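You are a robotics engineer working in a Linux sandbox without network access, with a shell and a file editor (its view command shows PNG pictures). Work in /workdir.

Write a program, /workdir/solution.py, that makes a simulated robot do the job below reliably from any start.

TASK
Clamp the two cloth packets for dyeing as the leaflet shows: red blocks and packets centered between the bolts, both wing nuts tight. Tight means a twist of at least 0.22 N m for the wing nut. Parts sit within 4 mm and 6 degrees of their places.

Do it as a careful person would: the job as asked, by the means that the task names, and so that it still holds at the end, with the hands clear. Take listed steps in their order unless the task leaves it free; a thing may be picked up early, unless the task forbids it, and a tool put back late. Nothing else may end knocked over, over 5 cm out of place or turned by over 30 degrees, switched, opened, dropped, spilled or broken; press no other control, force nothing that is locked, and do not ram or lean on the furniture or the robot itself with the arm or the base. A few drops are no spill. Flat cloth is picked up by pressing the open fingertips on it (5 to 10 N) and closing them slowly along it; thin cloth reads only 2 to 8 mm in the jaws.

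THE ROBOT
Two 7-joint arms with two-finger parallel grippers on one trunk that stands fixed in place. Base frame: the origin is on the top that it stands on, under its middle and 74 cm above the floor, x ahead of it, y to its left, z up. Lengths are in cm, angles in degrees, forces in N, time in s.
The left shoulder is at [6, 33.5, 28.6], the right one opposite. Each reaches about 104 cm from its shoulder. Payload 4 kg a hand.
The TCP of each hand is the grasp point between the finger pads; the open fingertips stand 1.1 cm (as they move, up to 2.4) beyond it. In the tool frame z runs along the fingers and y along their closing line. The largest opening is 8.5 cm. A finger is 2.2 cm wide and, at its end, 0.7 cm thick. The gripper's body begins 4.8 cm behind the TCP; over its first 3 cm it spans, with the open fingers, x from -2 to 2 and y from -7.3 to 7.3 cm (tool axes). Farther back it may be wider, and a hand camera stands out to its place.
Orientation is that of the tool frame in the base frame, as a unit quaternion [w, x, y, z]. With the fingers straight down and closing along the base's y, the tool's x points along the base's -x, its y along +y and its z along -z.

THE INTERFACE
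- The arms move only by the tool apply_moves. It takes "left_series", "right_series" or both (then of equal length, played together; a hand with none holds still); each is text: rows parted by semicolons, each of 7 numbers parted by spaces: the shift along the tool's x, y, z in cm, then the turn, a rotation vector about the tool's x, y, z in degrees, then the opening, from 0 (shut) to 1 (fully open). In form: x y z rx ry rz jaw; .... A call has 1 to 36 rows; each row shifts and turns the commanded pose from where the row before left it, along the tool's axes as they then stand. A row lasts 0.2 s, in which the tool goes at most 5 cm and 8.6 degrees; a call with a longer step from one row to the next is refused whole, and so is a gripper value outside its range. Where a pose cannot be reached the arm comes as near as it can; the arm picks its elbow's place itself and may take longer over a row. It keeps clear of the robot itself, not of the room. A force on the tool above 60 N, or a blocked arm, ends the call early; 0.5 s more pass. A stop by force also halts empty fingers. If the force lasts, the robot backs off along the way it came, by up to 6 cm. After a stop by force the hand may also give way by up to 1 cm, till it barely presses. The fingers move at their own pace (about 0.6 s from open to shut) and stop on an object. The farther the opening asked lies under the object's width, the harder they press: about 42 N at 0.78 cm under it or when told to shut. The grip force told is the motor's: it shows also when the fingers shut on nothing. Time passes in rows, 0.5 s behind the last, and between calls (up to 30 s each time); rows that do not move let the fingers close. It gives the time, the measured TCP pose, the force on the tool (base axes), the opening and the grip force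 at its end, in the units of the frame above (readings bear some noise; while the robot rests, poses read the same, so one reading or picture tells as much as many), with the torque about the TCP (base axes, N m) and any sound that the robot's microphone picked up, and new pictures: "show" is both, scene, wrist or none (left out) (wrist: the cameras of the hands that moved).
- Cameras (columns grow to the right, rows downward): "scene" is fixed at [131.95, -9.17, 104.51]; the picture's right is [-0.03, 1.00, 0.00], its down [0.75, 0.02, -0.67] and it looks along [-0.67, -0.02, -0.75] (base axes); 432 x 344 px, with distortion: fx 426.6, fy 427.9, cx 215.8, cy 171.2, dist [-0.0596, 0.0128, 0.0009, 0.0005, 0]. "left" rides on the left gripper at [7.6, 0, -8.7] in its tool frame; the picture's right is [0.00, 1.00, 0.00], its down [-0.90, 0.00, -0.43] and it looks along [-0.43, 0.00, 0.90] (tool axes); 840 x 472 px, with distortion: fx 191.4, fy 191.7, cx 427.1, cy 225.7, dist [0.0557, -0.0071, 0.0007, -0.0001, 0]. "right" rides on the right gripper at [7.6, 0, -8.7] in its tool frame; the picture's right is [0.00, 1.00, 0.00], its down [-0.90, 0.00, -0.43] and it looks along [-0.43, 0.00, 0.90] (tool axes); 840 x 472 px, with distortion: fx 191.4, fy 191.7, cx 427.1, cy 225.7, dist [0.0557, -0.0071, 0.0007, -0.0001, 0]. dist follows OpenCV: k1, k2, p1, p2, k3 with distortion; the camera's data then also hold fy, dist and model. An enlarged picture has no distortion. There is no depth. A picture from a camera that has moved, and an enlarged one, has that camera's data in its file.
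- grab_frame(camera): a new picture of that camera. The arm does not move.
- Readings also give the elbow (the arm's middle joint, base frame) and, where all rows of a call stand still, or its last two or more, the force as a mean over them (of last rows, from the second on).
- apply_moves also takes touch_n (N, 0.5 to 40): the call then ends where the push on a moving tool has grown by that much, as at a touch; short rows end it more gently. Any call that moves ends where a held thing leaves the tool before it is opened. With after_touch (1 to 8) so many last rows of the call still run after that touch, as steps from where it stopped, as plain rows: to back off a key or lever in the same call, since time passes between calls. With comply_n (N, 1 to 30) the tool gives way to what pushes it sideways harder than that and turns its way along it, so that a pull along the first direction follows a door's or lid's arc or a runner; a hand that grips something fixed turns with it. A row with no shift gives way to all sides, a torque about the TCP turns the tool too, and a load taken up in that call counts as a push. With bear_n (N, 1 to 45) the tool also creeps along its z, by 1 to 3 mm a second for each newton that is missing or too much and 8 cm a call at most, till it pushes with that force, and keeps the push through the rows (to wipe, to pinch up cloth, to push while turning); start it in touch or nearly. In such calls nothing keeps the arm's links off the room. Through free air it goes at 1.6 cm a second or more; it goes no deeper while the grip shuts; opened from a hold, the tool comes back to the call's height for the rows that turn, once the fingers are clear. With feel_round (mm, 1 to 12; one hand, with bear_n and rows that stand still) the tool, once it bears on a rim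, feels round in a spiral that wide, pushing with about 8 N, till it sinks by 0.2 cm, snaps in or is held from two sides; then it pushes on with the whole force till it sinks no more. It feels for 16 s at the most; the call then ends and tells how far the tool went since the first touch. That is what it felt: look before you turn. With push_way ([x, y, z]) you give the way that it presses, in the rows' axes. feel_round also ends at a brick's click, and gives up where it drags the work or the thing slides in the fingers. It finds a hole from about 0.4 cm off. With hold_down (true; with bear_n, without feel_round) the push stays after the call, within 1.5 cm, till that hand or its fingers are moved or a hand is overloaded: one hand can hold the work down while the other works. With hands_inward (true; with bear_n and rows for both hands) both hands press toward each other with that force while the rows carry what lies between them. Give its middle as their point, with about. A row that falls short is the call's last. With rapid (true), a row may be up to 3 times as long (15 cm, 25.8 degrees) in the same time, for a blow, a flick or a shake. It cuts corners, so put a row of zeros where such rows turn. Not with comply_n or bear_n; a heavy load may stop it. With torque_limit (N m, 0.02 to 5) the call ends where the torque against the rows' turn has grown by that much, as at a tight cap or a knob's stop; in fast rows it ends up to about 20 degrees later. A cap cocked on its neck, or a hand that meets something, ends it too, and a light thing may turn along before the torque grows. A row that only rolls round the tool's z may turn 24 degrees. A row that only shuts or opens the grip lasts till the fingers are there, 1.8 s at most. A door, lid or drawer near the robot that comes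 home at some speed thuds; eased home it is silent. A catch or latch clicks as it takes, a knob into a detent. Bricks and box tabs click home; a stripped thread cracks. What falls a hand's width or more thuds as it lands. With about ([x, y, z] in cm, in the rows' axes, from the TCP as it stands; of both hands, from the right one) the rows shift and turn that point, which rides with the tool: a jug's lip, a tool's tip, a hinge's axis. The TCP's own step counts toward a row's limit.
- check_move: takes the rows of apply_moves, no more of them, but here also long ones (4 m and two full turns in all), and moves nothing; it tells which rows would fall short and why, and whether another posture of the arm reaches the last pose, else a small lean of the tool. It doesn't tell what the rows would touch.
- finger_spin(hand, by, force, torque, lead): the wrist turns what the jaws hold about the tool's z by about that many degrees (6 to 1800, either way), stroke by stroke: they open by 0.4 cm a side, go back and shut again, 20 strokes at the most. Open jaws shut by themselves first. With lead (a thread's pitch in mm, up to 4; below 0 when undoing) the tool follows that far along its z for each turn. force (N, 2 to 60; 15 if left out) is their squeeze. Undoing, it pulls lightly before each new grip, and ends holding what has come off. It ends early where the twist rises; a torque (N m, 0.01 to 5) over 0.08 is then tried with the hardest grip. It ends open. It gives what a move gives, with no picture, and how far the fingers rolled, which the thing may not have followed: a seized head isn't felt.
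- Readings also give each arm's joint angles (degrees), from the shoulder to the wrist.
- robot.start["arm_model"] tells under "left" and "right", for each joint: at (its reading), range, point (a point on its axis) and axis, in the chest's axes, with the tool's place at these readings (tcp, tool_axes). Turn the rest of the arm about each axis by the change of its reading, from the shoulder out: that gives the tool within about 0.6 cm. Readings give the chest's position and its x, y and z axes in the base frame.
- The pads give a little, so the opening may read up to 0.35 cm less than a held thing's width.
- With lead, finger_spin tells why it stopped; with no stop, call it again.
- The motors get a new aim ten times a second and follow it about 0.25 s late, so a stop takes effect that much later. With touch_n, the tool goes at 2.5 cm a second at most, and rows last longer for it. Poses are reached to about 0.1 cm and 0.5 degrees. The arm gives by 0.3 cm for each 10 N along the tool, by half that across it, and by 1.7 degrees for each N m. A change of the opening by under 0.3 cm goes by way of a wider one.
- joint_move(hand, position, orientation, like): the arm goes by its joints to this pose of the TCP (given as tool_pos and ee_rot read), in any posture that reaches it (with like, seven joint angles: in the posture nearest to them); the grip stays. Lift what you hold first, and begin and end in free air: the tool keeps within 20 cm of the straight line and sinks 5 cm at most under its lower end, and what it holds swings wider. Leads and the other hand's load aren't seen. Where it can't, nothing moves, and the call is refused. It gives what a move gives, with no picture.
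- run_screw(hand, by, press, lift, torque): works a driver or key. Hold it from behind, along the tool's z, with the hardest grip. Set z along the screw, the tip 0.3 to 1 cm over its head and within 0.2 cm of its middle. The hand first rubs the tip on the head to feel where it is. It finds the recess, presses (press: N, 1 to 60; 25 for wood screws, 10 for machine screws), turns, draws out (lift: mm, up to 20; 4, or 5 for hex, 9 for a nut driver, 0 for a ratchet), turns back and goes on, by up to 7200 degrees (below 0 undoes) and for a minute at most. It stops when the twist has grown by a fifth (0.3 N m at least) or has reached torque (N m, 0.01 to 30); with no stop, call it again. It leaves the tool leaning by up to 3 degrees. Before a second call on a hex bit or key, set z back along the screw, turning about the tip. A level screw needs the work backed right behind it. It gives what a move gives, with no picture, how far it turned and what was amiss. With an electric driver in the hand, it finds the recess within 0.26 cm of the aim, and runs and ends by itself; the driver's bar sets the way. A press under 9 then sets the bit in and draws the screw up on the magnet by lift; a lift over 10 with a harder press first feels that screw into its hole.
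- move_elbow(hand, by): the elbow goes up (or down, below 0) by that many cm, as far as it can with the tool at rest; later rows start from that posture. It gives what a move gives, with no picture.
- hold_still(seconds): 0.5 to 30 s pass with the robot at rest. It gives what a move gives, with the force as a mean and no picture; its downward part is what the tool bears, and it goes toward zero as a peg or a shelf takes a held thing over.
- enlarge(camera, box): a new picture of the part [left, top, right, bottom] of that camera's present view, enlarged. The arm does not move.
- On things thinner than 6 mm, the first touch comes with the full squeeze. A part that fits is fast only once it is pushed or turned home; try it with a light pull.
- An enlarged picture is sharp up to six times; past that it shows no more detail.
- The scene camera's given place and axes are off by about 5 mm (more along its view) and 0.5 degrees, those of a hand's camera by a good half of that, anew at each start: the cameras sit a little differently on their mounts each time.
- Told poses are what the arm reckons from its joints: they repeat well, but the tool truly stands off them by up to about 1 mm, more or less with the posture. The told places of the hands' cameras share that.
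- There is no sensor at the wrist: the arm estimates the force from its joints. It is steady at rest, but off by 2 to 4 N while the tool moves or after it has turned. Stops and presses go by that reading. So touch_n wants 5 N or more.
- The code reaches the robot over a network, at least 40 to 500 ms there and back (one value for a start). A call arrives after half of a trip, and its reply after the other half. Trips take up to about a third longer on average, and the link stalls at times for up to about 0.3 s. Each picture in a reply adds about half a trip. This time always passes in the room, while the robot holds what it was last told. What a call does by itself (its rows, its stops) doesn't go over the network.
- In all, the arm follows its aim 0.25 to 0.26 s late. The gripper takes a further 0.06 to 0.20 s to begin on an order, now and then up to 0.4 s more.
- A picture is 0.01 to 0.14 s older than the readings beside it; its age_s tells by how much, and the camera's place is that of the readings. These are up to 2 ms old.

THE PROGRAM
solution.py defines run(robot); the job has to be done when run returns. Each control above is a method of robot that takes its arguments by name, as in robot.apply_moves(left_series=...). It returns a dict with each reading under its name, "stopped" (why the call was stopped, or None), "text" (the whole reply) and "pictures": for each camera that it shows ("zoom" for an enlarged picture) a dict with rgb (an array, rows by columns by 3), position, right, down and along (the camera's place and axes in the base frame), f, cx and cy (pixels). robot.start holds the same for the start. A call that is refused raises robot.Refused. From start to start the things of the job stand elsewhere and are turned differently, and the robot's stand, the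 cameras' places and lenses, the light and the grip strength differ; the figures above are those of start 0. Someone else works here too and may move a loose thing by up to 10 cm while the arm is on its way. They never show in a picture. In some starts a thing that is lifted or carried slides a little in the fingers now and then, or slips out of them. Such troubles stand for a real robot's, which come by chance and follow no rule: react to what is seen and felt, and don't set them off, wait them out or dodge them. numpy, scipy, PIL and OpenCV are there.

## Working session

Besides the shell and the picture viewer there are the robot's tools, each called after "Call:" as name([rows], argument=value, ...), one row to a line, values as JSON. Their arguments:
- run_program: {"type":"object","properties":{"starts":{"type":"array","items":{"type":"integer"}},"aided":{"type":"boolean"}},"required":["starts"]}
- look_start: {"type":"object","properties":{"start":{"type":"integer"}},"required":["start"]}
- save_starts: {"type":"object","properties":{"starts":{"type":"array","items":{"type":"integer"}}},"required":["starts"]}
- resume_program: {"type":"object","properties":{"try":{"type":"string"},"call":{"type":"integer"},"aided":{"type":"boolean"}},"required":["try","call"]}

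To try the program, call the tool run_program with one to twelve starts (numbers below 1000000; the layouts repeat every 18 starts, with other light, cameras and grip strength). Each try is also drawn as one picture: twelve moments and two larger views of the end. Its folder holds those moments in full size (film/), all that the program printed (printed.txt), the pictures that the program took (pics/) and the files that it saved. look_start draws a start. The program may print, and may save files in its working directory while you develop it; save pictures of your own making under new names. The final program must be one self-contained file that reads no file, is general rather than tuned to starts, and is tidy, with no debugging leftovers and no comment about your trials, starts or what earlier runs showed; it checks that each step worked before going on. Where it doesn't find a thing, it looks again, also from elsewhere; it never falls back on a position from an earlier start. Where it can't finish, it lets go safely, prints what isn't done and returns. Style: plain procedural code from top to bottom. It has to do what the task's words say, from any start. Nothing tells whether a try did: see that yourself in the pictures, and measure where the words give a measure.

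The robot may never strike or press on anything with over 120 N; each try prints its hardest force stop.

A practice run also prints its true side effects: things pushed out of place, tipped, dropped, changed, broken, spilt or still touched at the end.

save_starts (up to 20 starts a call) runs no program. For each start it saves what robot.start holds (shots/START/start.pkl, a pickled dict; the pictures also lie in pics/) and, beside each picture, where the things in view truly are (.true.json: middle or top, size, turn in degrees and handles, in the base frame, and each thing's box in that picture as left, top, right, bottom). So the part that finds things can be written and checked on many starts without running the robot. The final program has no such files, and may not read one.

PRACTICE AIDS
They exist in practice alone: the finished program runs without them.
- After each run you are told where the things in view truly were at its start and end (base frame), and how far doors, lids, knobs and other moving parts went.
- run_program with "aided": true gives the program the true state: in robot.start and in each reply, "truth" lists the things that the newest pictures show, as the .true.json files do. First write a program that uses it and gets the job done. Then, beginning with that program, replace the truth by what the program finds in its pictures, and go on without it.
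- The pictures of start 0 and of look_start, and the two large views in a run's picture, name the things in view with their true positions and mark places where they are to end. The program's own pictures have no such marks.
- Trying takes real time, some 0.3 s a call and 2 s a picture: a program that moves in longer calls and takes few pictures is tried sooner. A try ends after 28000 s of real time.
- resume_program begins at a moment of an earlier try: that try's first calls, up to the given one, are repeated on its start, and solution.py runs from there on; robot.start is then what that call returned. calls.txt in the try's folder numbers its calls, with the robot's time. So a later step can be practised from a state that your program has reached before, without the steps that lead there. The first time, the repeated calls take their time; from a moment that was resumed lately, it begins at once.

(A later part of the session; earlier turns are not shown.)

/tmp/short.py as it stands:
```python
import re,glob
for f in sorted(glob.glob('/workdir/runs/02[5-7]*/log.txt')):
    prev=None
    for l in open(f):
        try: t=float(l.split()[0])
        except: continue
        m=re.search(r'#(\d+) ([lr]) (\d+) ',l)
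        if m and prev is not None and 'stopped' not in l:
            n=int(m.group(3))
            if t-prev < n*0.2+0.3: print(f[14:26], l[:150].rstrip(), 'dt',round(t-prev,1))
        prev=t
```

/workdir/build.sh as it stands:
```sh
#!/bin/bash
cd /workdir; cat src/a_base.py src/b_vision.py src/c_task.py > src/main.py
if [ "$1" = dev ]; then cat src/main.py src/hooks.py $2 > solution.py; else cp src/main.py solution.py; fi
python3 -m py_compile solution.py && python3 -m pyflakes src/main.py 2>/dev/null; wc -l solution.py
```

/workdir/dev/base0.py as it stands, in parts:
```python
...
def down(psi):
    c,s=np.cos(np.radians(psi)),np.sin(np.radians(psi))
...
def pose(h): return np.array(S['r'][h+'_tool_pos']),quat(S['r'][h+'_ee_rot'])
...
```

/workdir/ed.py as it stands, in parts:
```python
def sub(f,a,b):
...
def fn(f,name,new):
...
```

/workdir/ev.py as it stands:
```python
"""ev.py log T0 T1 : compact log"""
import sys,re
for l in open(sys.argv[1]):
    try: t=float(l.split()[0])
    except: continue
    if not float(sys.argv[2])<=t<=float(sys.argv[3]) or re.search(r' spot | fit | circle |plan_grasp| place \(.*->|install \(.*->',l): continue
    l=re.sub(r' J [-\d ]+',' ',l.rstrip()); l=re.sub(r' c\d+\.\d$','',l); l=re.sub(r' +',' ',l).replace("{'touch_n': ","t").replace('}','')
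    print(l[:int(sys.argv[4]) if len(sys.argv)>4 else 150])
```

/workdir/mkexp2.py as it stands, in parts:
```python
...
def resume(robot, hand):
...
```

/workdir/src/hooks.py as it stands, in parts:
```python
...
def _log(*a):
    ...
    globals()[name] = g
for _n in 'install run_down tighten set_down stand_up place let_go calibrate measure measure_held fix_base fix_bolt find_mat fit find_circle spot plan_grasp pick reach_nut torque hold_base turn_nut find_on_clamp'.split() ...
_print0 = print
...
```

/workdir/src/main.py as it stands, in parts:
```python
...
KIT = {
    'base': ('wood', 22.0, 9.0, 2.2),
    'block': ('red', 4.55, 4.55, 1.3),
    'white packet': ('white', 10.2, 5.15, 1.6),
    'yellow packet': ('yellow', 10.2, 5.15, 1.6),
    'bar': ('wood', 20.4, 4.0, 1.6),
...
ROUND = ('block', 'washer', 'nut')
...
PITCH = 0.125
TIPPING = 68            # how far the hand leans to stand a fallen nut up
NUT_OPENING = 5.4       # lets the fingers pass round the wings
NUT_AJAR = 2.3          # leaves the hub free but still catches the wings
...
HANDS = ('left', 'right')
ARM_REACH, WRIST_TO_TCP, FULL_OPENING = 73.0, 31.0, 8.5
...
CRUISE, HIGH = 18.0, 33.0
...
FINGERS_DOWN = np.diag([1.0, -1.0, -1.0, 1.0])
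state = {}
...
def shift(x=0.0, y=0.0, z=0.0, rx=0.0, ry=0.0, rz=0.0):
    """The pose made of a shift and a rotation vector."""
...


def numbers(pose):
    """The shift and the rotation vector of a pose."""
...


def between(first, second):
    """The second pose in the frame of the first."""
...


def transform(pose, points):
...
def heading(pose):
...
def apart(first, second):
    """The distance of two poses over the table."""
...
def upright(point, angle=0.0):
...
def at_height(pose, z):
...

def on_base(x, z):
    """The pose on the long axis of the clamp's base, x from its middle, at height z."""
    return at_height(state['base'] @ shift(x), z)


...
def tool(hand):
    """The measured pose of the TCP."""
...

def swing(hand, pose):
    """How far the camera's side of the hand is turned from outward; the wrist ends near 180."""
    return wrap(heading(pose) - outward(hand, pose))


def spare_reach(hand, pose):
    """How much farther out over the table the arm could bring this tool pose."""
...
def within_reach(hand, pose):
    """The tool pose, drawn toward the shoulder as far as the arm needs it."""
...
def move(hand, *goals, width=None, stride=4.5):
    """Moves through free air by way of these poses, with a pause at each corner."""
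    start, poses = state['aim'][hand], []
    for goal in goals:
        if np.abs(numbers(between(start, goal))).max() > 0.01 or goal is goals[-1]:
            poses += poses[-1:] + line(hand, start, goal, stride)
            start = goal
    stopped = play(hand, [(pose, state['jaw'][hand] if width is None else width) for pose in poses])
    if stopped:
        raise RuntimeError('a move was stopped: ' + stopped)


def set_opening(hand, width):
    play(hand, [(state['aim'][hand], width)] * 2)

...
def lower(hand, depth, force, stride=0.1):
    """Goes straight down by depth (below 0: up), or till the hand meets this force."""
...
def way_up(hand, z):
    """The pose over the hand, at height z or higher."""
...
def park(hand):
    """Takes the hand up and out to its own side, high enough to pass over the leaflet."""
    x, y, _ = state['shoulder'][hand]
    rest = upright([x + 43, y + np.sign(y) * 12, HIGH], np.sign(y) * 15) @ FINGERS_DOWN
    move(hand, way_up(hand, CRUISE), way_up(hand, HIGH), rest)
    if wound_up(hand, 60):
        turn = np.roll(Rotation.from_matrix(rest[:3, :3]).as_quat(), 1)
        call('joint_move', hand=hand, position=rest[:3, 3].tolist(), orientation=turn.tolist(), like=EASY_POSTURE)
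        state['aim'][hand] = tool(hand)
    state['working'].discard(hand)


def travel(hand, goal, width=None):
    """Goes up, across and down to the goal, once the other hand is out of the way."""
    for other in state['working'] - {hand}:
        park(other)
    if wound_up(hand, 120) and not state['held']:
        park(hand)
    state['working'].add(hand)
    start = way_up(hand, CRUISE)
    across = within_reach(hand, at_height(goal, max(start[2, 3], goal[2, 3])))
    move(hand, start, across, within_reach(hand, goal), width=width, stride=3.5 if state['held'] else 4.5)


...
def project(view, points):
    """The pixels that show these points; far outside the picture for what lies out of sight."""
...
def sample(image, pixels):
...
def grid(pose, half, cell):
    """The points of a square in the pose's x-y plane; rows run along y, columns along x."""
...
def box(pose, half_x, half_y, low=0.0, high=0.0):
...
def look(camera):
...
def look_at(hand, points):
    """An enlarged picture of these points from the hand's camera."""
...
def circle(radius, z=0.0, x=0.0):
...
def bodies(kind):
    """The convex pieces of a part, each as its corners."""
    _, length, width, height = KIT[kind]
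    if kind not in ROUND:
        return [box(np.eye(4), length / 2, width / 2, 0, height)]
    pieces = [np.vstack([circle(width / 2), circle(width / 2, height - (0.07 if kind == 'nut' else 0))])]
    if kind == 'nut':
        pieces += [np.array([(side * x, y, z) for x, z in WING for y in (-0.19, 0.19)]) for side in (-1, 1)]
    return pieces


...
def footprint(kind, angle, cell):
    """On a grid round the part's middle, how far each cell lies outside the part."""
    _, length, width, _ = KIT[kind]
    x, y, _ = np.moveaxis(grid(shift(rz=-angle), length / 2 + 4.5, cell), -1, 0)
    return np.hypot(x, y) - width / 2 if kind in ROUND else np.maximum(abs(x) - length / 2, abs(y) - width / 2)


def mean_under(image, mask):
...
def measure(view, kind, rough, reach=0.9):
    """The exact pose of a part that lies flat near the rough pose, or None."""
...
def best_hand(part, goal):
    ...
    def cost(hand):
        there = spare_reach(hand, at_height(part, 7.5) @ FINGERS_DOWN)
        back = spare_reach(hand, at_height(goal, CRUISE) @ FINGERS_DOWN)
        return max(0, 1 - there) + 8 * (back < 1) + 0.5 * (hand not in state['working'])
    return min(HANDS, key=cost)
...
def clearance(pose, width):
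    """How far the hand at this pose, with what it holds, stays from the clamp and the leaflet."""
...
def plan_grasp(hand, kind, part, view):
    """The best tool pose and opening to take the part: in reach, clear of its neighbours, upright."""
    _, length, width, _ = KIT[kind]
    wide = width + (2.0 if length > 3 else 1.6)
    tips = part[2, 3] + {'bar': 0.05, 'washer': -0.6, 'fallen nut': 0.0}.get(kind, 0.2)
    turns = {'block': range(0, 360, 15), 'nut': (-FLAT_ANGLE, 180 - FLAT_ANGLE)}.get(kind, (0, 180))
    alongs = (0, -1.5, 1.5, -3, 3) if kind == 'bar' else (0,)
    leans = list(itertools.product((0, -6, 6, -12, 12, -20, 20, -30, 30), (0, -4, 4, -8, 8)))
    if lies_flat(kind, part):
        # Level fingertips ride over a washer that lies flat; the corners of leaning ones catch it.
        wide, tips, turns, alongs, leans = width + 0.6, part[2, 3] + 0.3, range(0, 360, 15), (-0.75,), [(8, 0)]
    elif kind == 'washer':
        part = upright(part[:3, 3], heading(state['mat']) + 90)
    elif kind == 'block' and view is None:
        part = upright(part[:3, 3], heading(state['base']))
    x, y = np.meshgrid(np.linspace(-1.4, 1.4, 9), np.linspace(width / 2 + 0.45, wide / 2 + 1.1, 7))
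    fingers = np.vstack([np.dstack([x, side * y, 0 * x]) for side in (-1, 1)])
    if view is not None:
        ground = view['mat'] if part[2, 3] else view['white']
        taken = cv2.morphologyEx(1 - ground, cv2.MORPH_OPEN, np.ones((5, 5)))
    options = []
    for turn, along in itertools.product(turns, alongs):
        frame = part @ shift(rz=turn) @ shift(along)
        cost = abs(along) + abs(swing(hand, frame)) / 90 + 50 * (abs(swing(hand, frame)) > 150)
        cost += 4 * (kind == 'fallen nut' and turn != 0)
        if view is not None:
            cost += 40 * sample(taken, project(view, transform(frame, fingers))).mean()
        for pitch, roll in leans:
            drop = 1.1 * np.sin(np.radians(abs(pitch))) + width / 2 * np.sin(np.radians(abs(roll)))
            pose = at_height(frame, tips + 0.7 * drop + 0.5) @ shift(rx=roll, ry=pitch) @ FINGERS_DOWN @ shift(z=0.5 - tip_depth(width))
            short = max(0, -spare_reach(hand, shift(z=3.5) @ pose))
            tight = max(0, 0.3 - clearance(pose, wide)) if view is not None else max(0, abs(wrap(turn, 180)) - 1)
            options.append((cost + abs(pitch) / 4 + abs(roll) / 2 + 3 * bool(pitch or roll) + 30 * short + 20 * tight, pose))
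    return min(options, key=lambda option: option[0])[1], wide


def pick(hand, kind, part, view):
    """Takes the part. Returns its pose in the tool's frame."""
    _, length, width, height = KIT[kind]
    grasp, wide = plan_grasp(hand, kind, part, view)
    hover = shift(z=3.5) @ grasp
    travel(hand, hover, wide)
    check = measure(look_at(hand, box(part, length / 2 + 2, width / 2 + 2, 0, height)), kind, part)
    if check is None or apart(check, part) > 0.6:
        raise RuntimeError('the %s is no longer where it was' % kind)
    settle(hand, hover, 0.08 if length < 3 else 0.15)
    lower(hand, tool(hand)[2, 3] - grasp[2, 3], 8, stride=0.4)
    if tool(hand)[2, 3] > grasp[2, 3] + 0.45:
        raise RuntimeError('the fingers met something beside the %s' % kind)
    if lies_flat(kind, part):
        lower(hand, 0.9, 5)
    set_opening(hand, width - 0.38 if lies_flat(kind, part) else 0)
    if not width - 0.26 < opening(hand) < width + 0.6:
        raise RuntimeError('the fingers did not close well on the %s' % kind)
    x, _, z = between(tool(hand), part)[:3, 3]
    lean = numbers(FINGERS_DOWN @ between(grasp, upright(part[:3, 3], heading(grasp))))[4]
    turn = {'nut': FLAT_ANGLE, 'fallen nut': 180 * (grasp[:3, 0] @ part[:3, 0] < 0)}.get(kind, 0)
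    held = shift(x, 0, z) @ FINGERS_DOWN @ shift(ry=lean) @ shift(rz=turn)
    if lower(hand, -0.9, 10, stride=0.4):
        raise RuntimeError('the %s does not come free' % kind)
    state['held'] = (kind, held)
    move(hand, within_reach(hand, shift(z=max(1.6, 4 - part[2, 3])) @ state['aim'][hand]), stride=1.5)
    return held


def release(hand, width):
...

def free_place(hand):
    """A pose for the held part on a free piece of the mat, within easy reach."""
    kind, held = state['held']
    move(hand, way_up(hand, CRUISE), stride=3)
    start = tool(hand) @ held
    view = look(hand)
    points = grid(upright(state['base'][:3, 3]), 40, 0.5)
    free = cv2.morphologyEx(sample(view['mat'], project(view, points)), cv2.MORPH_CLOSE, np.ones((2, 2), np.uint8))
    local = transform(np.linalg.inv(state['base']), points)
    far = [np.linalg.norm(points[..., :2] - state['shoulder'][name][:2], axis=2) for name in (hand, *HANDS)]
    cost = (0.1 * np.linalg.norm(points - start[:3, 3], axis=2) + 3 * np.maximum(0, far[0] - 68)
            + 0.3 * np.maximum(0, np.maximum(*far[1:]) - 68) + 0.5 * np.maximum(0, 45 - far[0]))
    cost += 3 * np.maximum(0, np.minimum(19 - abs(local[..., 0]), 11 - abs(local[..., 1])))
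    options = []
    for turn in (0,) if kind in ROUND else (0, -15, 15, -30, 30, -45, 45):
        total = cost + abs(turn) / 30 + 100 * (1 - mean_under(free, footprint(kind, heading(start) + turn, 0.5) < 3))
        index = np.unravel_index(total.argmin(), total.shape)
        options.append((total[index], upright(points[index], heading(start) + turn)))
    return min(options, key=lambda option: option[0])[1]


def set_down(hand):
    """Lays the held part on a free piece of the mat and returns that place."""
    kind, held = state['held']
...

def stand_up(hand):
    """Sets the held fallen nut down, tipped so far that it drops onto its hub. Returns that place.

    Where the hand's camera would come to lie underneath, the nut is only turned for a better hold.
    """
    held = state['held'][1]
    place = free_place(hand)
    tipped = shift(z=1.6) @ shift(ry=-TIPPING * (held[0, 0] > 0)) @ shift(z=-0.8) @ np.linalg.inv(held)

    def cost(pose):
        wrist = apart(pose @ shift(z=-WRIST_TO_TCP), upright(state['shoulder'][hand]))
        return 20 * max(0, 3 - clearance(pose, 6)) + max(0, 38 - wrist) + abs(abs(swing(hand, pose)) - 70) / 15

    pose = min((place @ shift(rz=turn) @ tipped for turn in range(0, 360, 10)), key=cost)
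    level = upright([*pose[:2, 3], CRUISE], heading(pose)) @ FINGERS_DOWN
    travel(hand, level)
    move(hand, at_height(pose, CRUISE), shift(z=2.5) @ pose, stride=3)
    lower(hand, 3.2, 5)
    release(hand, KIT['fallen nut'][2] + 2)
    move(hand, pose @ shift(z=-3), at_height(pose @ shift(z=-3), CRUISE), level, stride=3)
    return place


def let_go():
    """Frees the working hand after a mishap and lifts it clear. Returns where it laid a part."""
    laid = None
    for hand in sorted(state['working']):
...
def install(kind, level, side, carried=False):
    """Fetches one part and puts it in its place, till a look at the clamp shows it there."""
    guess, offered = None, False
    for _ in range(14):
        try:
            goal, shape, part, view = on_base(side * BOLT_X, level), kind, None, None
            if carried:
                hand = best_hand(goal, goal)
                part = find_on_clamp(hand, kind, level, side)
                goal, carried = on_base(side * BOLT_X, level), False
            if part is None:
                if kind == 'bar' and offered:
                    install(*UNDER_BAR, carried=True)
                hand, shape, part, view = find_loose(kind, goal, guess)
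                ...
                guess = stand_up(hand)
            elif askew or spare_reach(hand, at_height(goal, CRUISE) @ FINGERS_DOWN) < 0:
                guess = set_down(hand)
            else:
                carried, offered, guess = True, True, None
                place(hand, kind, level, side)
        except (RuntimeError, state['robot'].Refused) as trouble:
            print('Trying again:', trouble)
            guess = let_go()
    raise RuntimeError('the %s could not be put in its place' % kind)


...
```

```bash
cd /workdir; python3 ev.py runs/026_start381/log.txt 660 700 150 | grep '#\|==' | head -40; python3 /tmp/short.py | wc -l;  python3 /tmp/short.py | grep -v 't1[89]\.[0-9]\]\|t20\.[0-9]\]' | cut -c1-200
```

```text
 660.7 #321 r 4 {'torque_limit': 0.62 D[46.40 -17.98 13.75|h-41.5 t0.3] w 1.43 F [-1.0, 1.3, 0.2] Tz -0.1 
 664.5 #324 r 2 D[46.40 -17.98 13.76|h-41.5 t0.3] w 5.37 F [-0.3, 0.3, 0.0] Tz -0.15 
 668.0 #327 l 3 D[51.22 -0.31 9.02|h-0.5 t19.9] w 0.0 F [-0.5, -0.2, -2.5] Tz -0.25 
 668.0 == let_go ()
 669.2 #328 l 2 D[51.22 -0.31 8.98|h-0.5 t20.0] w 1.49 F [-0.6, 1.0, -2.1] Tz -0.16 
 670.3 #329 l 2 D[51.25 -0.25 17.96|h-0.4 t19.8] w 1.49 F [0.0, 0.4, -3.9] Tz -0.08 
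 671.2 #330 r 1 D[46.40 -18.05 17.97|h-41.5 t0.3] w 5.37 F [1.8, 0.0, -1.3] Tz -0.15 
 671.2 == tighten (1 120)
 674.3 #331 l 16 D[50.84 -0.00 30.99|h-0.3 t19.8] w 1.49 F [-0.1, -0.3, -1.3] Tz -0.1 
 676.4 #332 r 7 D[41.31 -10.09 17.95|h-0.2 t0.2] w 5.37 F [1.0, -0.4, -1.1] Tz -0.11 
 678.8 #334 r 7 D[50.96 -19.91 9.42|h-0.2 t20.0] w 0.0 F [2.4, -0.3, 1.0] Tz -0.12 
 680.0 #335 r 3 D[49.99 -19.94 6.54|h-0.1 t19.9] w 0.0 F [2.7, -0.4, -0.1] Tz 0.0 
 681.8 #336 r 6 t6 D[49.97 -19.93 5.90|h-0.1 t19.9] w 0.0 F [-1.7, 0.3, 1.9] Tz 0.03 stopped in row 6 (right hand): the force on the tool changed by a
 683.5 #337 r 5 {'bear_n': 12, 'push_way': [0.341, -0.002, 0.94], 'hold_down': True D[49.97 -19.92 5.89|h-0.1 t19.9] w 0.0 F [-4.0, -1.0, 10.9] Tz 0.0
 686.7 #338 l 12 D[40.82 2.96 18.00|h-41.3 t0.1] w 1.49 F [0.0, 0.5, -1.3] Tz 0.01 
 690.0 #340 l 11 D[46.67 -2.09 17.02|h28.7 t0.3] w 5.4 F [0.1, 1.0, -0.6] Tz -0.07 
 692.8 #342 l 9 t8 D[46.71 -2.04 13.77|h28.8 t0.2] w 5.4 F [-0.9, -0.2, 0.8] Tz 0.09 
 694.0 #343 l 1 D[46.71 -2.06 13.76|h28.8 t0.2] w 1.43 F [-0.6, -1.3, 1.8] Tz 0.1 
 695.8 #344 l 6 {'torque_limit': 0.62 D[46.71 -2.06 13.76|h13.6 t0.1] w 1.43 F [0.4, -0.9, -1.5] Tz 0.01 
 699.6 #347 l 2 D[46.71 -2.06 13.77|h13.6 t0.1] w 5.37 F [0.0, -0.4, -1.5] Tz -0.03 
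36
```

```bash
cd /workdir; cat ed.py; cat > e.py <<'EOF'
from ed import *
sub('a', """TIPPING = 68            # how far the hand leans to stand a fallen nut up
""", """LEAN_BEFORE, LEAN_AFTER = 30, 62        # the hand leans one way, then the other, to stand a fallen nut up
""")
sub('a', '''def swing(hand, pose):''', '''def across(hand, points):
    """How far the arm turns toward the other one to reach these points; far across it meets the trunk."""
    x, y, _ = np.moveaxis(points - state['shoulder'][hand], -1, 0)
    return np.degrees(np.arctan2(-np.sign(state['shoulder'][hand][1]) * y, x))


def swing(hand, pose):''')
sub('a', '''        raise RuntimeError('a move was stopped: ' + stopped)
''', '''        raise RuntimeError('a move was stopped: ' + stopped)
    miss = numbers(between(goals[-1], tool(hand)))
    if np.linalg.norm(miss[:3]) > 2 or np.linalg.norm(miss[3:]) > 10:
        raise RuntimeError('a move fell short')
''')
sub('a', '''    move(hand, way_up(hand, CRUISE), way_up(hand, HIGH), rest)
''', '''    start = way_up(hand, CRUISE)
    move(hand, start, within_reach(hand, straightened(start, HIGH)), rest)
''')
sub('a', '''def on_base(x, z):''', '''def straightened(pose, z):
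    """The tool pose at height z, with the fingers straight down."""
    return upright([*pose[:2, 3], z], heading(pose)) @ FINGERS_DOWN


def on_base(x, z):''')
sub('a', '''    across = within_reach(hand, at_height(goal, max(start[2, 3], goal[2, 3])))
    move(hand, start, across, within_reach''', '''    above = within_reach(hand, at_height(goal, max(start[2, 3], goal[2, 3])))
    move(hand, start, above, within_reach''')
sub('c', '''        return max(0, 1 - there) + 8 * (back < 1) + 0.5 * (hand not in state['working'])''',
 '''        cramped = max(0, across(hand, part[:3, 3]) - 55) / 2
        return max(0, 1 - there) + 8 * (back < 1) + cramped + 0.5 * (hand not in state['working'])''')
EOF
python3 e.py; grep -n 'TIPPING' src/*.py
```

```text
def sub(f,a,b):
    f='/workdir/src/'+{'a':'a_base.py','b':'b_vision.py','c':'c_task.py','h':'hooks.py'}[f]
    s=open(f).read();assert s.count(a)==1,(f,a,s.count(a));open(f,'w').write(s.replace(a,b))
def fn(f,name,new):
    import re
    f='/workdir/src/'+{'a':'a_base.py','b':'b_vision.py','c':'c_task.py','h':'hooks.py'}[f]
    s=open(f).read();m=re.search(r'^def %s\(.*?(?=^\n\n(?:def |# -)|\Z)'%name,s,re.S|re.M);assert m,name
    new=new.strip('\n')
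    open(f,'w').write(s[:m.start()]+(new+'\n' if new else '')+s[m.end()+(0 if new else 2):])
src/c_task.py:381:    tipped = shift(z=1.6) @ shift(ry=-TIPPING * (held[0, 0] > 0)) @ shift(z=-0.8) @ np.linalg.inv(held)
src/main.py:34:TIPPING = 68            # how far the hand leans to stand a fallen nut up
src/main.py:956:    tipped = shift(z=1.6) @ shift(ry=-TIPPING * (held[0, 0] > 0)) @ shift(z=-0.8) @ np.linalg.inv(held)
```

```bash
cd /workdir; cat > e.py <<'EOF'
from ed import *
fn('c','free_place','''
def free_place(hand):
    """A pose for the held part on a free piece of the mat, within easy reach."""
    kind, held = state['held']
    move(hand, way_up(hand, CRUISE), stride=3)
    start = tool(hand) @ held
    points = grid(upright(state['base'][:3, 3]), 40, 0.5)
    local = transform(np.linalg.inv(state['base']), points)
    far = {name: np.linalg.norm(points[..., :2] - state['shoulder'][name][:2], axis=2) for name in HANDS}
    cost = (0.1 * np.linalg.norm(points - start[:3, 3], axis=2) + 0.5 * np.maximum(0, across(hand, points) - 42)
            + 3 * np.maximum(0, far[hand] - 68) + 0.5 * np.maximum(0, 45 - far[hand])
            + 0.3 * np.maximum(0, np.maximum(*far.values()) - 68)
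            + 3 * np.maximum(0, np.minimum(19 - abs(local[..., 0]), 11 - abs(local[..., 1]))))
    options = []
    for view in look(hand), look('scene'):
        free = cv2.morphologyEx(sample(view['mat'], project(view, points)), cv2.MORPH_CLOSE, np.ones((2, 2), np.uint8))
        for turn in (0,) if kind in ROUND else (0, -15, 15, -30, 30, -45, 45):
            room = mean_under(free, footprint(kind, heading(start) + turn, 0.5) < 3)
            total = cost + abs(turn) / 30 + 100 * (1 - room)
            index = np.unravel_index(total.argmin(), total.shape)
            options.append((total[index], upright(points[index], heading(start) + turn)))
    return min(options, key=lambda option: option[0])[1]
''')
fn('c','stand_up','''
def stand_up(hand):
    """Sets the held fallen nut down, tipped so far that it drops onto its hub. Returns that place.

    Where the hand's camera would come to lie underneath, the nut is only turned for a better hold.
    """
    held = state['held'][1]
    place = free_place(hand)
    wing_tips = shift(*transform(held, [0, 0, 0.6]))
    tipped = shift(z=1.8) @ shift(ry=-LEAN_AFTER * (held[0, 0] > 0)) @ FINGERS_DOWN @ np.linalg.inv(wing_tips)

    def cost(pose):
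        wrist = pose @ shift(z=-WRIST_TO_TCP)
        cramped = max(0, 38 - apart(wrist, upright(state['shoulder'][hand]))) + max(0, across(hand, wrist[:3, 3]) - 35)
        short = max(0, 3 - spare_reach(hand, at_height(pose, CRUISE)))
        return 20 * max(0, 3 - clearance(pose, 6)) + cramped + 5 * short + abs(abs(swing(hand, pose)) - 60) / 15

    pose = min((place @ shift(rz=turn) @ tipped for turn in range(0, 360, 10)), key=cost)
    travel(hand, straightened(pose, CRUISE))
    move(hand, at_height(pose, CRUISE), shift(z=2) @ pose, stride=3)
    lower(hand, 3.5, 6)
    release(hand, KIT['fallen nut'][2] + 2)
    away = state['aim'][hand] @ shift(z=-3)
    move(hand, away, at_height(away, CRUISE), straightened(pose, CRUISE), stride=3)
    return place
''')
sub('c','''    alongs = (0, -1.5, 1.5, -3, 3) if kind == 'bar' else (0,)
''','''    alongs = {'bar': (0, -1.5, 1.5, -3, 3), 'fallen nut': (-0.45,)}.get(kind, (0,))
''')
sub('c',"""'fallen nut': 0.0}""","""'fallen nut': 0.1}""")
sub('c','''        frame = part @ shift(rz=turn) @ shift(along)
        cost = abs(along) + abs(swing(hand, frame)) / 90 + 50 * (abs(swing(hand, frame)) > 150)
        cost += 4 * (kind == 'fallen nut' and turn != 0)
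''','''        frame = part @ shift(rz=turn) @ shift(along)
        cost, best_pitch = abs(along) + abs(swing(hand, frame)) / 90 + 50 * (abs(swing(hand, frame)) > 150), 0
        if kind == 'fallen nut':
            cost, best_pitch = (cost + 12, 0) if turn else (cost, LEAN_BEFORE)
''')
sub('c','''            options.append((cost + abs(pitch) / 4 + abs(roll) / 2 + 3 * bool(pitch or roll) + 30 * short + 20 * tight, pose))''',
'''            awry = abs(pitch - best_pitch) / 4 + abs(roll) / 2 + 3 * (pitch != best_pitch or roll != 0)
            options.append((cost + awry + 30 * short + 20 * tight, pose))''')
sub('c','''def pick(hand, kind, part, view):''','''def still_there(hand, kind, part):
    """Whether the part still lies under the hand that hovers over it."""
    _, length, width, height = KIT[kind]
    view = look_at(hand, box(part, length / 2 + 2, width / 2 + 2, 0, height))
    if kind == 'fallen nut':
        return sample(view['yellow'], project(view, transform(part, [circle(0.3, 1.0, -1.0)]))).mean() > 0.5
    check = measure(view, kind, part)
    return check is not None and apart(check, part) < 0.6


def pick(hand, kind, part, view):''')
sub('c','''    _, length, width, height = KIT[kind]
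    grasp, wide = plan_grasp''','''    _, length, width, _ = KIT[kind]
    grasp, wide = plan_grasp''')
sub('c','''    check = measure(look_at(hand, box(part, length / 2 + 2, width / 2 + 2, 0, height)), kind, part)
    if check is None or apart(check, part) > 0.6:
''','''    if not still_there(hand, kind, part):
''')
sub('c','''    guess, offered = None, False
    for _ in range(14):
        try:
''','''    guess, offered, troubled = None, False, False
    for _ in range(14):
        try:
            if troubled:
                guess, troubled = let_go(), False
''')
sub('c','''            guess = let_go()
    raise''','''            troubled = True
    raise''')
sub('h',"'install run_down tighten set_down","'still_there free_place install run_down tighten set_down")
EOF
python3 e.py; cat > dev/e2.py <<'EOF'
def experiment(robot):
    resume(robot,'left')
    r=robot.check_move(left_series='0 0 -3 0 0 0 1; 0 0 -3 0 0 0 1'); _log(str(r)[:1500])
    r=robot.check_move(left_series='0 0 -3 0 0 0 1; 90 0 -3 0 0 0 1'); _log(str(r)[:1500])
    install('nut',11.7,-1, carried=True)
    let_go()
EOF
python3 mkexp2.py dev/e2.py 025_start371:234 025_start374:270
```

```text
(no output)
```

Call:
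resume_program(try="025_start371", call=234, aided=true)

```text
start 371: the program ran to its end; ended at 703 s after 119 calls; force stops 0; side effects: none; picture: runs/030_start371/film.png
truly, at the start (base frame, cm): resist block middle [58.5, -19.0, 1.8], turned 90.0 degrees; cloth packet middle [41.5, -23.0, 1.9], turned 93.0 degrees; cloth packet middle [50.0, -23.0, 1.9], turned 86.0 degrees; resist block middle [57.7, -28.9, 1.8], turned -40.0 degrees; clamp bar middle [62.2, 1.3, 1.9], turned -63.0 degrees; steel washer middle [58.5, 20.0, 2.0], turned 90.0 degrees; steel washer middle [50.5, 20.0, 2.0], turned 90.0 degrees; wing nut middle [58.5, 28.0, 2.2], turned 110.0 degrees; wing nut middle [50.5, 28.0, 2.2], turned 130.0 degrees; clamp base middle [46.5, 0.0, 6.4], turned 90.0 degrees; project board middle [50.5, 0.0, 1.0], turned 90.0 degrees; clamp leaflet middle [17.4, -5.1, 13.3], turned 94.0 degrees
truly, at the end (base frame, cm): resist block middle [46.6, 0.3, 4.0], turned 162.0 degrees; cloth packet middle [46.7, 0.4, 5.4], turned 87.0 degrees; cloth packet middle [46.6, 0.5, 7.0], turned 87.0 degrees; resist block middle [46.7, 0.5, 8.4], turned 47.0 degrees; clamp bar middle [46.6, 0.4, 9.9], turned -93.0 degrees; steel washer middle [46.1, -7.6, 10.8], turned 39.0 degrees; steel washer middle [46.9, 8.4, 10.8], turned 131.0 degrees; wing nut middle [46.1, -7.6, 12.6], turned -148.0 degrees; wing nut middle [46.8, 8.4, 12.0], turned 25.0 degrees; clamp base middle [46.5, 0.4, 6.4], turned 87.0 degrees; project board middle [50.5, 0.0, 1.0], turned 90.0 degrees; clamp leaflet middle [17.4, -5.1, 13.3], turned 94.0 degrees
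600 Trying again: a move was stopped: stopped in row 2 (left hand): the held thing left the tool; the commanded pose is now the 
617 Trying again: the fingers did not close well on the fallen nut
```

Call:
resume_program(try="025_start374", call=270, aided=true)

```text
start 374: the program ran to its end; ended at 583 s after 44 calls; force stops 0; side effects: none; picture: runs/031_start374/film.png
truly, at the start (base frame, cm): resist block middle [43.7, -18.4, 1.8], turned -87.0 degrees; cloth packet middle [27.2, -10.3, 1.9], turned 48.0 degrees; cloth packet middle [33.2, -16.3, 1.9], turned 41.0 degrees; resist block middle [36.4, -25.8, 1.8], turned 45.0 degrees; clamp bar middle [52.8, -5.5, 1.9], turned -138.0 degrees; steel washer middle [69.7, 8.1, 2.0], turned 45.0 degrees; steel washer middle [64.0, 13.8, 2.0], turned 45.0 degrees; wing nut middle [75.3, 13.8, 2.2], turned 65.0 degrees; wing nut middle [71.4, 18.9, 2.2], turned 180.0 degrees; clamp leaflet middle [27.3, 21.5, 13.3], turned 42.0 degrees; clamp base middle [47.0, 2.5, 6.4], turned 45.0 degrees; project board middle [49.9, -0.4, 1.0], turned 45.0 degrees
truly, at the end (base frame, cm): resist block middle [47.0, 2.7, 4.0], turned -59.0 degrees; cloth packet middle [47.1, 2.6, 5.4], turned 44.0 degrees; cloth packet middle [47.1, 2.7, 7.0], turned 44.0 degrees; resist block middle [47.1, 2.6, 8.4], turned 74.0 degrees; clamp bar middle [47.1, 2.7, 9.9], turned -136.0 degrees; steel washer middle [41.3, -2.9, 10.8], turned 43.0 degrees; steel washer middle [52.8, 8.2, 10.8], turned 65.0 degrees; wing nut middle [41.3, -2.9, 12.6], turned 31.0 degrees; wing nut middle [52.8, 8.2, 12.0], turned -132.0 degrees; clamp base middle [47.0, 2.7, 6.4], turned 44.0 degrees; clamp leaflet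 middle [27.7, 21.7, 13.3], turned 44.0 degrees; project board middle [49.8, -0.4, 1.0], turned 45.0 degrees
```

```bash
cd /workdir; grep -n 'check\|falls\|short' runs/030_start371/log.txt | head -4 | cut -c1-900; python3 ev.py runs/030_start371/log.txt 490 660 170 | grep -v 'base \|fix_base' | cut -c1-170 | head -130
```

```text
3: 476.9 {'stopped': None, 'text': 'left hand would fall short: row 2 (row 2: joint 4 at its end (1 is at the shoulder); short by 50.3 cm and 0.0 degrees; no clear posture reaches the last pose from here)', 'left hand would fall short': 'row 2 (row 2: joint 4 at its end (1 is at the shoulder); short by 50.3 cm and 0.0 degrees; no clear posture reaches the last pose from here)', 'truth': [{'name': 'cloth packet', 'centre': [46.7, 0.4, 5.4], 'size': [10.4, 5.2, 1.6], 'yaw': 87.0, 'tilt': 0, 'foot_top_z': [4.6, 6.2]}, {'name': 'cloth packet', 'centre': [46.6, 0.4, 7.0], 'size': [10.4, 5.2, 1.6], 'yaw': 87.0, 'tilt': 0, 'foot_top_z': [6.2, 7.8]}, {'name': 'resist block', 'centre': [46.6, 0.5, 8.4], 'size': [4.6, 4.6, 1.3], 'yaw': 47.0, 'tilt': 0, 'foot_top_z': [7.8, 9.1]}, {'name': 'clamp bar', 'centre': [46.5, 0.4, 9.9], 'size': [20.4, 4.0, 1.6], 'yaw': -93.0, 'tilt': 0, 'foot_top_z': [9.1,
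 490.7 #244 l 8 D[41.20 0.73 18.07|h-2.7 t0.2] w 1.48 F [-0.6, -0.5, 0.9] Tz -0.02 
 490.7 find_on_clamp (left nut 11.70 -1) -> None 
 495.5 #247 l 9 D[48.01 30.42 18.10|h-4.5 t0.3] w 1.48 F [-2.6, -0.9, 2.9] Tz -0.11 
 495.5 measure (view248 fallen nut [55.73 28.44 1.10|h0.0 t0.0]) -> [54.83 28.68 1.10|h166.0 t0.0] TRUE [55.4, 28.5, 1.8] y76.0 t120 z0.6
 497.9 #249 l 6 D[54.48 28.86 7.01|h-14.3 t0.3] w 5.48 F [-3.0, 1.3, 2.2] Tz 0.03 
 497.9 still_there (left fallen nut [54.83 28.68 1.10|h166.0 t0.0]) -> True 
 499.3 #251 l 1 D[54.38 28.77 7.04|h-14.4 t0.2] w 5.48 F [-2.2, 0.0, 2.2] Tz -0.02 
 501.8 #252 l 9 t8 D[54.26 28.79 3.36|h-14.2 t0.2] w 5.48 F [0.4, 0.3, -2.5] Tz 0.03 
 503.3 #253 l 2 D[54.29 28.77 3.39|h-14.1 t0.3] w 3.96 F [-0.3, 0.4, -0.8] Tz -0.06 
 503.3 truth ng nut(55.3 28.6 1.8 y76.0 t120)
 504.6 #254 l 3 t10 D[54.33 28.78 4.27|h-14.1 t0.3] w 3.96 F [0.5, -0.2, 0.2] Tz -0.05 
 504.6 truth ng nut(55.3 28.6 2.7 y76.0 t120)
 505.8 #255 l 2 D[54.32 28.82 7.19|h-14.1 t0.3] w 3.96 F [0.5, -0.8, 1.1] Tz 0.19 
 505.8 truth ng nut(55.3 28.6 5.6 y76.0 t120)
 505.8 pick (left fallen nut [54.83 28.68 1.10|h166.0 t0.0] view248) -> D[0.55 0.00 2.29|h-180.0 t0.0] 
 507.4 #256 l 4 D[54.33 28.80 18.15|h-14.1 t0.3] w 3.96 F [-0.6, -0.8, -1.1] Tz 0.01 
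 507.4 truth ng nut(55.3 28.6 16.5 y76.0 t120)
 507.4 truth block(46.5 0.3 4.0 y162.0 t0)
 507.4 free_place (left) -> [57.85 10.43 1.10|h165.9 t0.0] 
 510.8 #259 l 8 D[57.35 10.10 18.06|h35.7 t0.0] w 3.96 F [1.1, 0.8, -1.2] Tz 0.0 
 510.8 truth ng nut(58.2 10.7 16.5 y126.0 t120)
 512.3 #260 l 4 D[57.34 10.15 6.62|h35.7 t0.0] w 3.96 F [-0.5, -0.1, -0.7] Tz 0.08 
 512.3 truth ng nut(58.2 10.8 5.0 y126.0 t120)
 520.5 #261 l 36 t6 D[57.36 10.14 3.40|h35.7 t0.1] w 3.96 F [1.7, 1.3, 1.9] Tz 0.03 stopped in row 36 (left hand): the force on the tool changed by as much as was asked; 
 520.5 truth ng nut(58.2 10.8 1.8 y126.0 t120)
 521.8 #262 l 2 D[57.37 10.14 3.39|h35.7 t0.1] w 5.85 F [1.9, 0.8, 1.5] Tz 0.05 
 524.3 #263 l 9 D[57.36 10.15 18.03|h35.7 t0.0] w 5.85 F [2.3, 1.3, 1.1] Tz -0.13 
 524.3 stand_up (left) -> [57.85 10.43 1.10|h165.9 t0.0] 
 527.0 #264 l 10 D[50.92 13.57 17.97|h-24.1 t0.1] w 5.85 F [2.3, 0.2, 0.6] Tz -0.01 
 527.0 measure (view265 fallen nut [58.55 10.93 1.10|h0.0 t0.0]) -> [57.78 10.45 1.10|h-144.2 t0.0] TRUE [58.2, 10.8, 1.8] y126.0 t120 z0.6
 530.7 #266 l 12 D[57.44 10.16 6.95|h35.4 t0.0] w 5.48 F [1.9, 1.1, 2.4] Tz -0.01 
 530.7 still_there (left fallen nut [57.78 10.45 1.10|h-144.2 t0.0]) -> True 
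 533.6 #268 l 9 t8 D[57.41 10.18 3.41|h35.4 t0.0] w 5.48 F [-0.3, 0.6, -0.2] Tz -0.02 
 535.2 #269 l 2 D[57.41 10.17 3.42|h35.4 t0.0] w 3.96 F [-0.2, 0.6, -0.5] Tz -0.02 
 535.2 truth ng nut(58.2 10.8 1.8 y126.0 t119)
 536.5 #270 l 3 t10 D[57.34 10.23 4.34|h35.4 t0.1] w 3.96 F [-1.5, -3.4, -2.8] Tz -0.12 
 536.5 truth ng nut(58.2 10.8 2.7 y126.0 t119)
 537.6 #271 l 2 D[57.35 10.19 7.19|h35.4 t0.0] w 3.96 F [0.0, 0.2, -0.7] Tz -0.19 
 537.6 truth ng nut(58.2 10.8 5.6 y126.0 t119)
 537.6 pick (left fallen nut [57.78 10.45 1.10|h-144.2 t0.0] view265) -> D[0.46 0.00 2.32|h-180.0 t0.0] 
 539.3 #272 l 4 D[57.38 10.19 18.00|h35.4 t0.0] w 3.96 F [-1.1, 0.6, -1.6] Tz -0.13 
 539.3 truth ng nut(58.2 10.8 16.4 y126.0 t119)
 539.3 free_place (left) -> [57.85 9.93 1.10|h-144.6 t0.0] 
 541.5 #275 l 3 D[57.43 9.66 17.97|h35.4 t0.0] w 3.96 F [-0.8, -0.9, -0.7] Tz -0.08 
 541.5 truth ng nut(58.3 10.2 16.4 y126.0 t119)
 543.0 #276 l 4 D[57.53 9.69 6.61|h35.4 t0.1] w 3.96 F [-2.0, 0.6, -0.7] Tz 0.0 
 543.0 truth ng nut(58.3 10.3 5.0 y126.0 t119)
 551.3 #277 l 36 t6 D[57.46 9.71 3.41|h35.4 t0.0] w 3.96 F [-0.6, -1.1, 1.6] Tz -0.05 stopped in row 36 (left hand): the force on the tool changed by as much as was asked
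 551.3 truth ng nut(58.3 10.3 1.8 y126.0 t119)
 552.6 #278 l 2 D[57.47 9.71 3.40|h35.4 t0.0] w 5.85 F [0.1, -1.5, 0.5] Tz -0.05 
 552.6 truth ng nut(58.3 10.3 1.8 y126.0 t120)
 555.1 #279 l 9 D[57.47 9.66 18.01|h35.4 t0.1] w 5.85 F [0.4, 0.0, -0.3] Tz -0.14 
 555.1 stand_up (left) -> [57.85 9.93 1.10|h-144.6 t0.0] 
 557.8 #280 l 10 D[50.94 13.06 18.01|h-24.5 t0.1] w 5.85 F [1.5, -0.5, 1.9] Tz -0.06 
 557.8 measure (view281 fallen nut [58.65 10.43 1.10|h0.0 t0.0]) -> [57.83 9.95 1.10|h-144.0 t0.0] TRUE [58.3, 10.3, 1.8] y126.0 t120 z0.6
 561.5 #282 l 12 D[57.46 9.64 6.96|h35.6 t0.2] w 5.44 F [2.5, 1.0, 0.2] Tz -0.06 
 561.5 still_there (left fallen nut [57.83 9.95 1.10|h-144.0 t0.0]) -> True 
 564.5 #284 l 9 t8 D[57.39 9.64 3.41|h35.6 t0.2] w 5.44 F [0.4, -1.2, 1.1] Tz -0.05 
 566.3 #285 l 2 D[57.40 9.64 3.45|h35.6 t0.2] w 3.96 F [0.4, -2.0, -0.1] Tz -0.05 
 567.6 #286 l 3 t10 D[57.48 9.60 4.34|h35.6 t0.1] w 3.96 F [0.1, -0.1, -0.5] Tz -0.15 
 567.6 truth ng nut(58.4 10.3 2.7 y126.0 t119)
 568.7 #287 l 2 D[57.40 9.59 7.25|h35.6 t0.2] w 3.96 F [-1.1, 0.2, -0.1] Tz -0.04 
 568.7 truth ng nut(58.3 10.3 5.6 y126.0 t119)
 568.7 pick (left fallen nut [57.83 9.95 1.10|h-144.0 t0.0] view281) -> D[0.53 0.00 2.35|h-180.0 t0.0] 
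 570.2 #288 l 4 D[57.41 9.61 18.01|h35.6 t0.2] w 3.96 F [-0.8, -0.2, 0.7] Tz 0.12 
 570.2 truth ng nut(58.3 10.3 16.4 y126.0 t119)
 570.2 free_place (left) -> [57.85 9.93 1.10|h-144.4 t0.0] 
 572.4 #291 l 3 D[57.39 9.57 17.96|h35.2 t0.2] w 3.96 F [0.6, 0.5, 0.7] Tz 0.07 
 572.4 truth ng nut(58.3 10.2 16.3 y125.0 t119)
 574.0 #292 l 4 D[57.49 9.55 6.66|h35.3 t0.1] w 3.96 F [-0.3, -0.6, 1.7] Tz 0.07 
 574.0 truth ng nut(58.4 10.2 5.0 y125.0 t119)
 582.2 #293 l 36 t6 D[57.40 9.58 3.45|h35.2 t0.1] w 3.96 F [0.5, -0.4, 0.2] Tz 0.0 stopped in row 36 (left hand): the force on the tool changed by as much as was asked; t
 582.2 truth ng nut(58.3 10.2 1.8 y125.0 t119)
 583.7 #294 l 2 D[57.40 9.58 3.44|h35.2 t0.1] w 5.85 F [0.7, -0.2, -0.7] Tz 0.03 
 583.7 truth ng nut(58.3 10.2 1.8 y125.0 t120)
 586.2 #295 l 9 D[57.39 9.61 18.02|h35.2 t0.1] w 5.85 F [1.2, 1.0, -3.4] Tz -0.18 
 586.2 stand_up (left) -> [57.85 9.93 1.10|h-144.4 t0.0] 
 589.0 #296 l 10 D[51.01 13.09 18.01|h-24.8 t0.1] w 5.85 F [0.6, 1.6, -1.4] Tz -0.1 
 589.0 measure (view297 fallen nut [58.55 10.43 1.10|h0.0 t0.0]) -> [57.79 9.88 1.10|h-144.5 t0.0] TRUE [58.3, 10.2, 1.8] y125.0 t120 z0.6
 592.6 #298 l 12 D[57.42 9.62 6.91|h35.3 t0.2] w 5.44 F [-0.8, 1.6, -1.0] Tz -0.04 
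 592.6 still_there (left fallen nut [57.79 9.88 1.10|h-144.5 t0.0]) -> True 
 595.5 #300 l 9 t8 D[57.40 9.66 3.45|h35.3 t0.1] w 5.44 F [-1.4, 1.2, -0.9] Tz 0.02 
 597.1 #301 l 2 D[57.40 9.64 3.50|h35.3 t0.0] w 3.96 F [-0.5, 2.1, -1.0] Tz -0.03 
 598.4 #302 l 3 t10 D[57.46 9.63 4.45|h35.3 t0.0] w 3.07 F [-3.3, -0.4, 7.3] Tz -0.17 
 598.4 truth ng nut(57.9 9.9 1.8 y129.0 t119)
 599.5 #303 l 2 D[57.50 9.55 5.58|h35.3 t0.3] w 0.0 F [0.3, -3.3, 1.9] Tz 0.0 stopped in row 2 (left hand): the held thing left the tool; the commanded pose is now the me
 599.5 truth ng nut(57.8 10.1 1.9 y120.0 t90)
 599.5 !! Trying again: a move was stopped: stopped in row 2 (left hand): the held thing left the tool; the commanded pose is now the measured one
 599.5 == let_go ()
 600.8 #304 l 2 D[57.34 9.65 5.30|h35.3 t0.1] w 1.48 F [-1.4, -2.8, 2.5] Tz 0.19 
 602.9 #305 l 3 D[57.29 9.61 17.59|h35.3 t0.1] w 1.48 F [0.1, -2.6, -0.7] Tz -0.02 
 602.9 let_go () -> None 
 607.5 #307 l 12 D[51.25 13.25 18.08|h-24.2 t0.1] w 1.48 F [-1.1, -1.2, 0.3] Tz -0.01 
 607.5 measure (view308 fallen nut [57.23 10.94 1.10|h0.0 t0.0]) -> [57.29 9.76 1.10|h-151.6 t0.0] TRUE [57.8, 10.1, 1.9] y120.0 t90 z0.5
 610.9 #309 l 11 D[56.89 9.61 6.96|h28.2 t0.3] w 5.48 F [-0.1, -2.5, 1.0] Tz 0.05 
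 610.9 still_there (left fallen nut [57.29 9.76 1.10|h-151.6 t0.0]) -> True 
 614.6 #311 l 9 t8 D[56.95 9.57 3.60|h28.2 t0.3] w 5.48 F [-2.3, -2.5, 1.8] Tz -0.05 
 616.6 #312 l 2 D[57.06 10.06 4.44|h28.4 t0.8] w 1.59 F [-6.0, 7.9, 16.5] Tz -0.04 
 616.6 truth ng nut(57.6 10.5 2.9 y114.0 t85)
 616.6 !! Trying again: the fingers did not close well on the fallen nut
 616.6 == let_go ()
 618.8 #313 l 2 D[57.01 10.07 4.47|h28.4 t0.9] w 3.03 F [-2.7, -1.7, 0.7] Tz -0.07 
 618.8 truth ng nut(61.6 12.6 1.8 y122.0 t120)
 621.1 #314 l 4 D[56.93 9.59 17.06|h28.4 t0.3] w 3.03 F [-0.4, -0.5, 0.3] Tz 0.06 
 621.1 let_go () -> None 
 625.2 #316 l 10 D[54.11 15.24 18.01|h-20.8 t0.1] w 3.03 F [0.9, -1.4, 0.4] Tz -0.07 
 625.2 measure (view317 fallen nut [61.23 12.34 1.10|h0.0 t0.0]) -> [61.99 12.87 1.10|h31.7 t0.0] TRUE [61.6, 12.6, 1.8] y122.0 t120 z0.6
 629.2 #318 l 14 D[62.34 13.00 7.08|h31.5 t30.2] w 5.44 F [-2.6, 0.1, 2.8] Tz 0.14 
 629.2 still_there (left fallen nut [61.99 12.87 1.10|h31.7 t0.0]) -> True 
 630.5 #320 l 1 D[62.38 13.17 7.07|h31.6 t30.1] w 5.44 F [-1.5, -0.1, 0.1] Tz 0.13 
 631.4 #321 l 1 D[62.33 13.05 7.17|h31.6 t30.1] w 5.44 F [-0.1, -0.6, -0.9] Tz 0.02 
 634.7 #322 l 9 t8 D[62.27 13.08 3.64|h31.6 t30.1] w 5.44 F [-2.1, -1.0, 2.2] Tz 0.0 
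 636.5 #323 l 2 D[62.26 13.09 3.66|h32.0 t30.2] w 3.96 F [-1.5, -1.0, 0.6] Tz -0.06 
 636.5 truth ng nut(61.5 12.6 1.9 y122.0 t118)
 637.8 #324 l 3 t10 D[62.28 13.12 4.54|h32.1 t30.2] w 3.96 F [-0.9, 0.3, -0.4] Tz -0.05 
 637.8 truth ng nut(61.5 12.7 2.7 y122.0 t118)
 639.1 #325 l 2 D[62.31 13.10 7.52|h32.1 t30.2] w 3.96 F [-0.9, 0.4, 0.2] Tz 0.06 
 639.1 truth ng nut(61.6 12.7 5.7 y122.0 t118)
 639.1 pick (left fallen nut [61.99 12.87 1.10|h31.7 t0.0] view317) -> D[0.99 0.00 2.39|h0.0 t30.0] 
 640.6 #326 l 4 D[62.33 13.10 18.11|h32.1 t30.1] w 3.96 F [-0.4, -1.7, 1.1] Tz -0.06 
 640.6 truth ng nut(61.6 12.7 16.3 y122.0 t118)
 640.6 truth ng nut(61.6 12.6 16.3 y122.0 t118)
 640.6 free_place (left) -> [58.35 9.43 1.10|h32.1 t0.0] 
 647.7 #329 l 23 D[58.95 11.30 18.10|h-107.8 t0.2] w 3.96 F [2.2, 2.2, -1.1] Tz 0.06 
 647.7 truth ng nut(58.9 11.2 16.1 y-17.0 t87)
 651.2 #330 l 14 D[58.89 11.27 5.26|h-108.0 t61.9] w 3.96 F [1.4, 1.2, 1.6] Tz -0.21 
 651.2 truth ng nut(58.3 9.6 4.4 y-15.0 t26)
 657.3 #331 l 36 t6 D[58.92 11.27 3.22|h-108.3 t62.2] w 3.96 F [2.6, 0.5, 0.5] Tz -0.17 stopped in row 27 (left hand): the force on the tool changed by as much as was ask
 657.3 truth ng nut(58.4 9.6 2.4 y-15.0 t25)
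 658.8 #332 l 2 D[58.92 11.27 3.21|h-108.3 t62.2] w 5.85 F [2.8, 0.7, -0.2] Tz -0.22 
```

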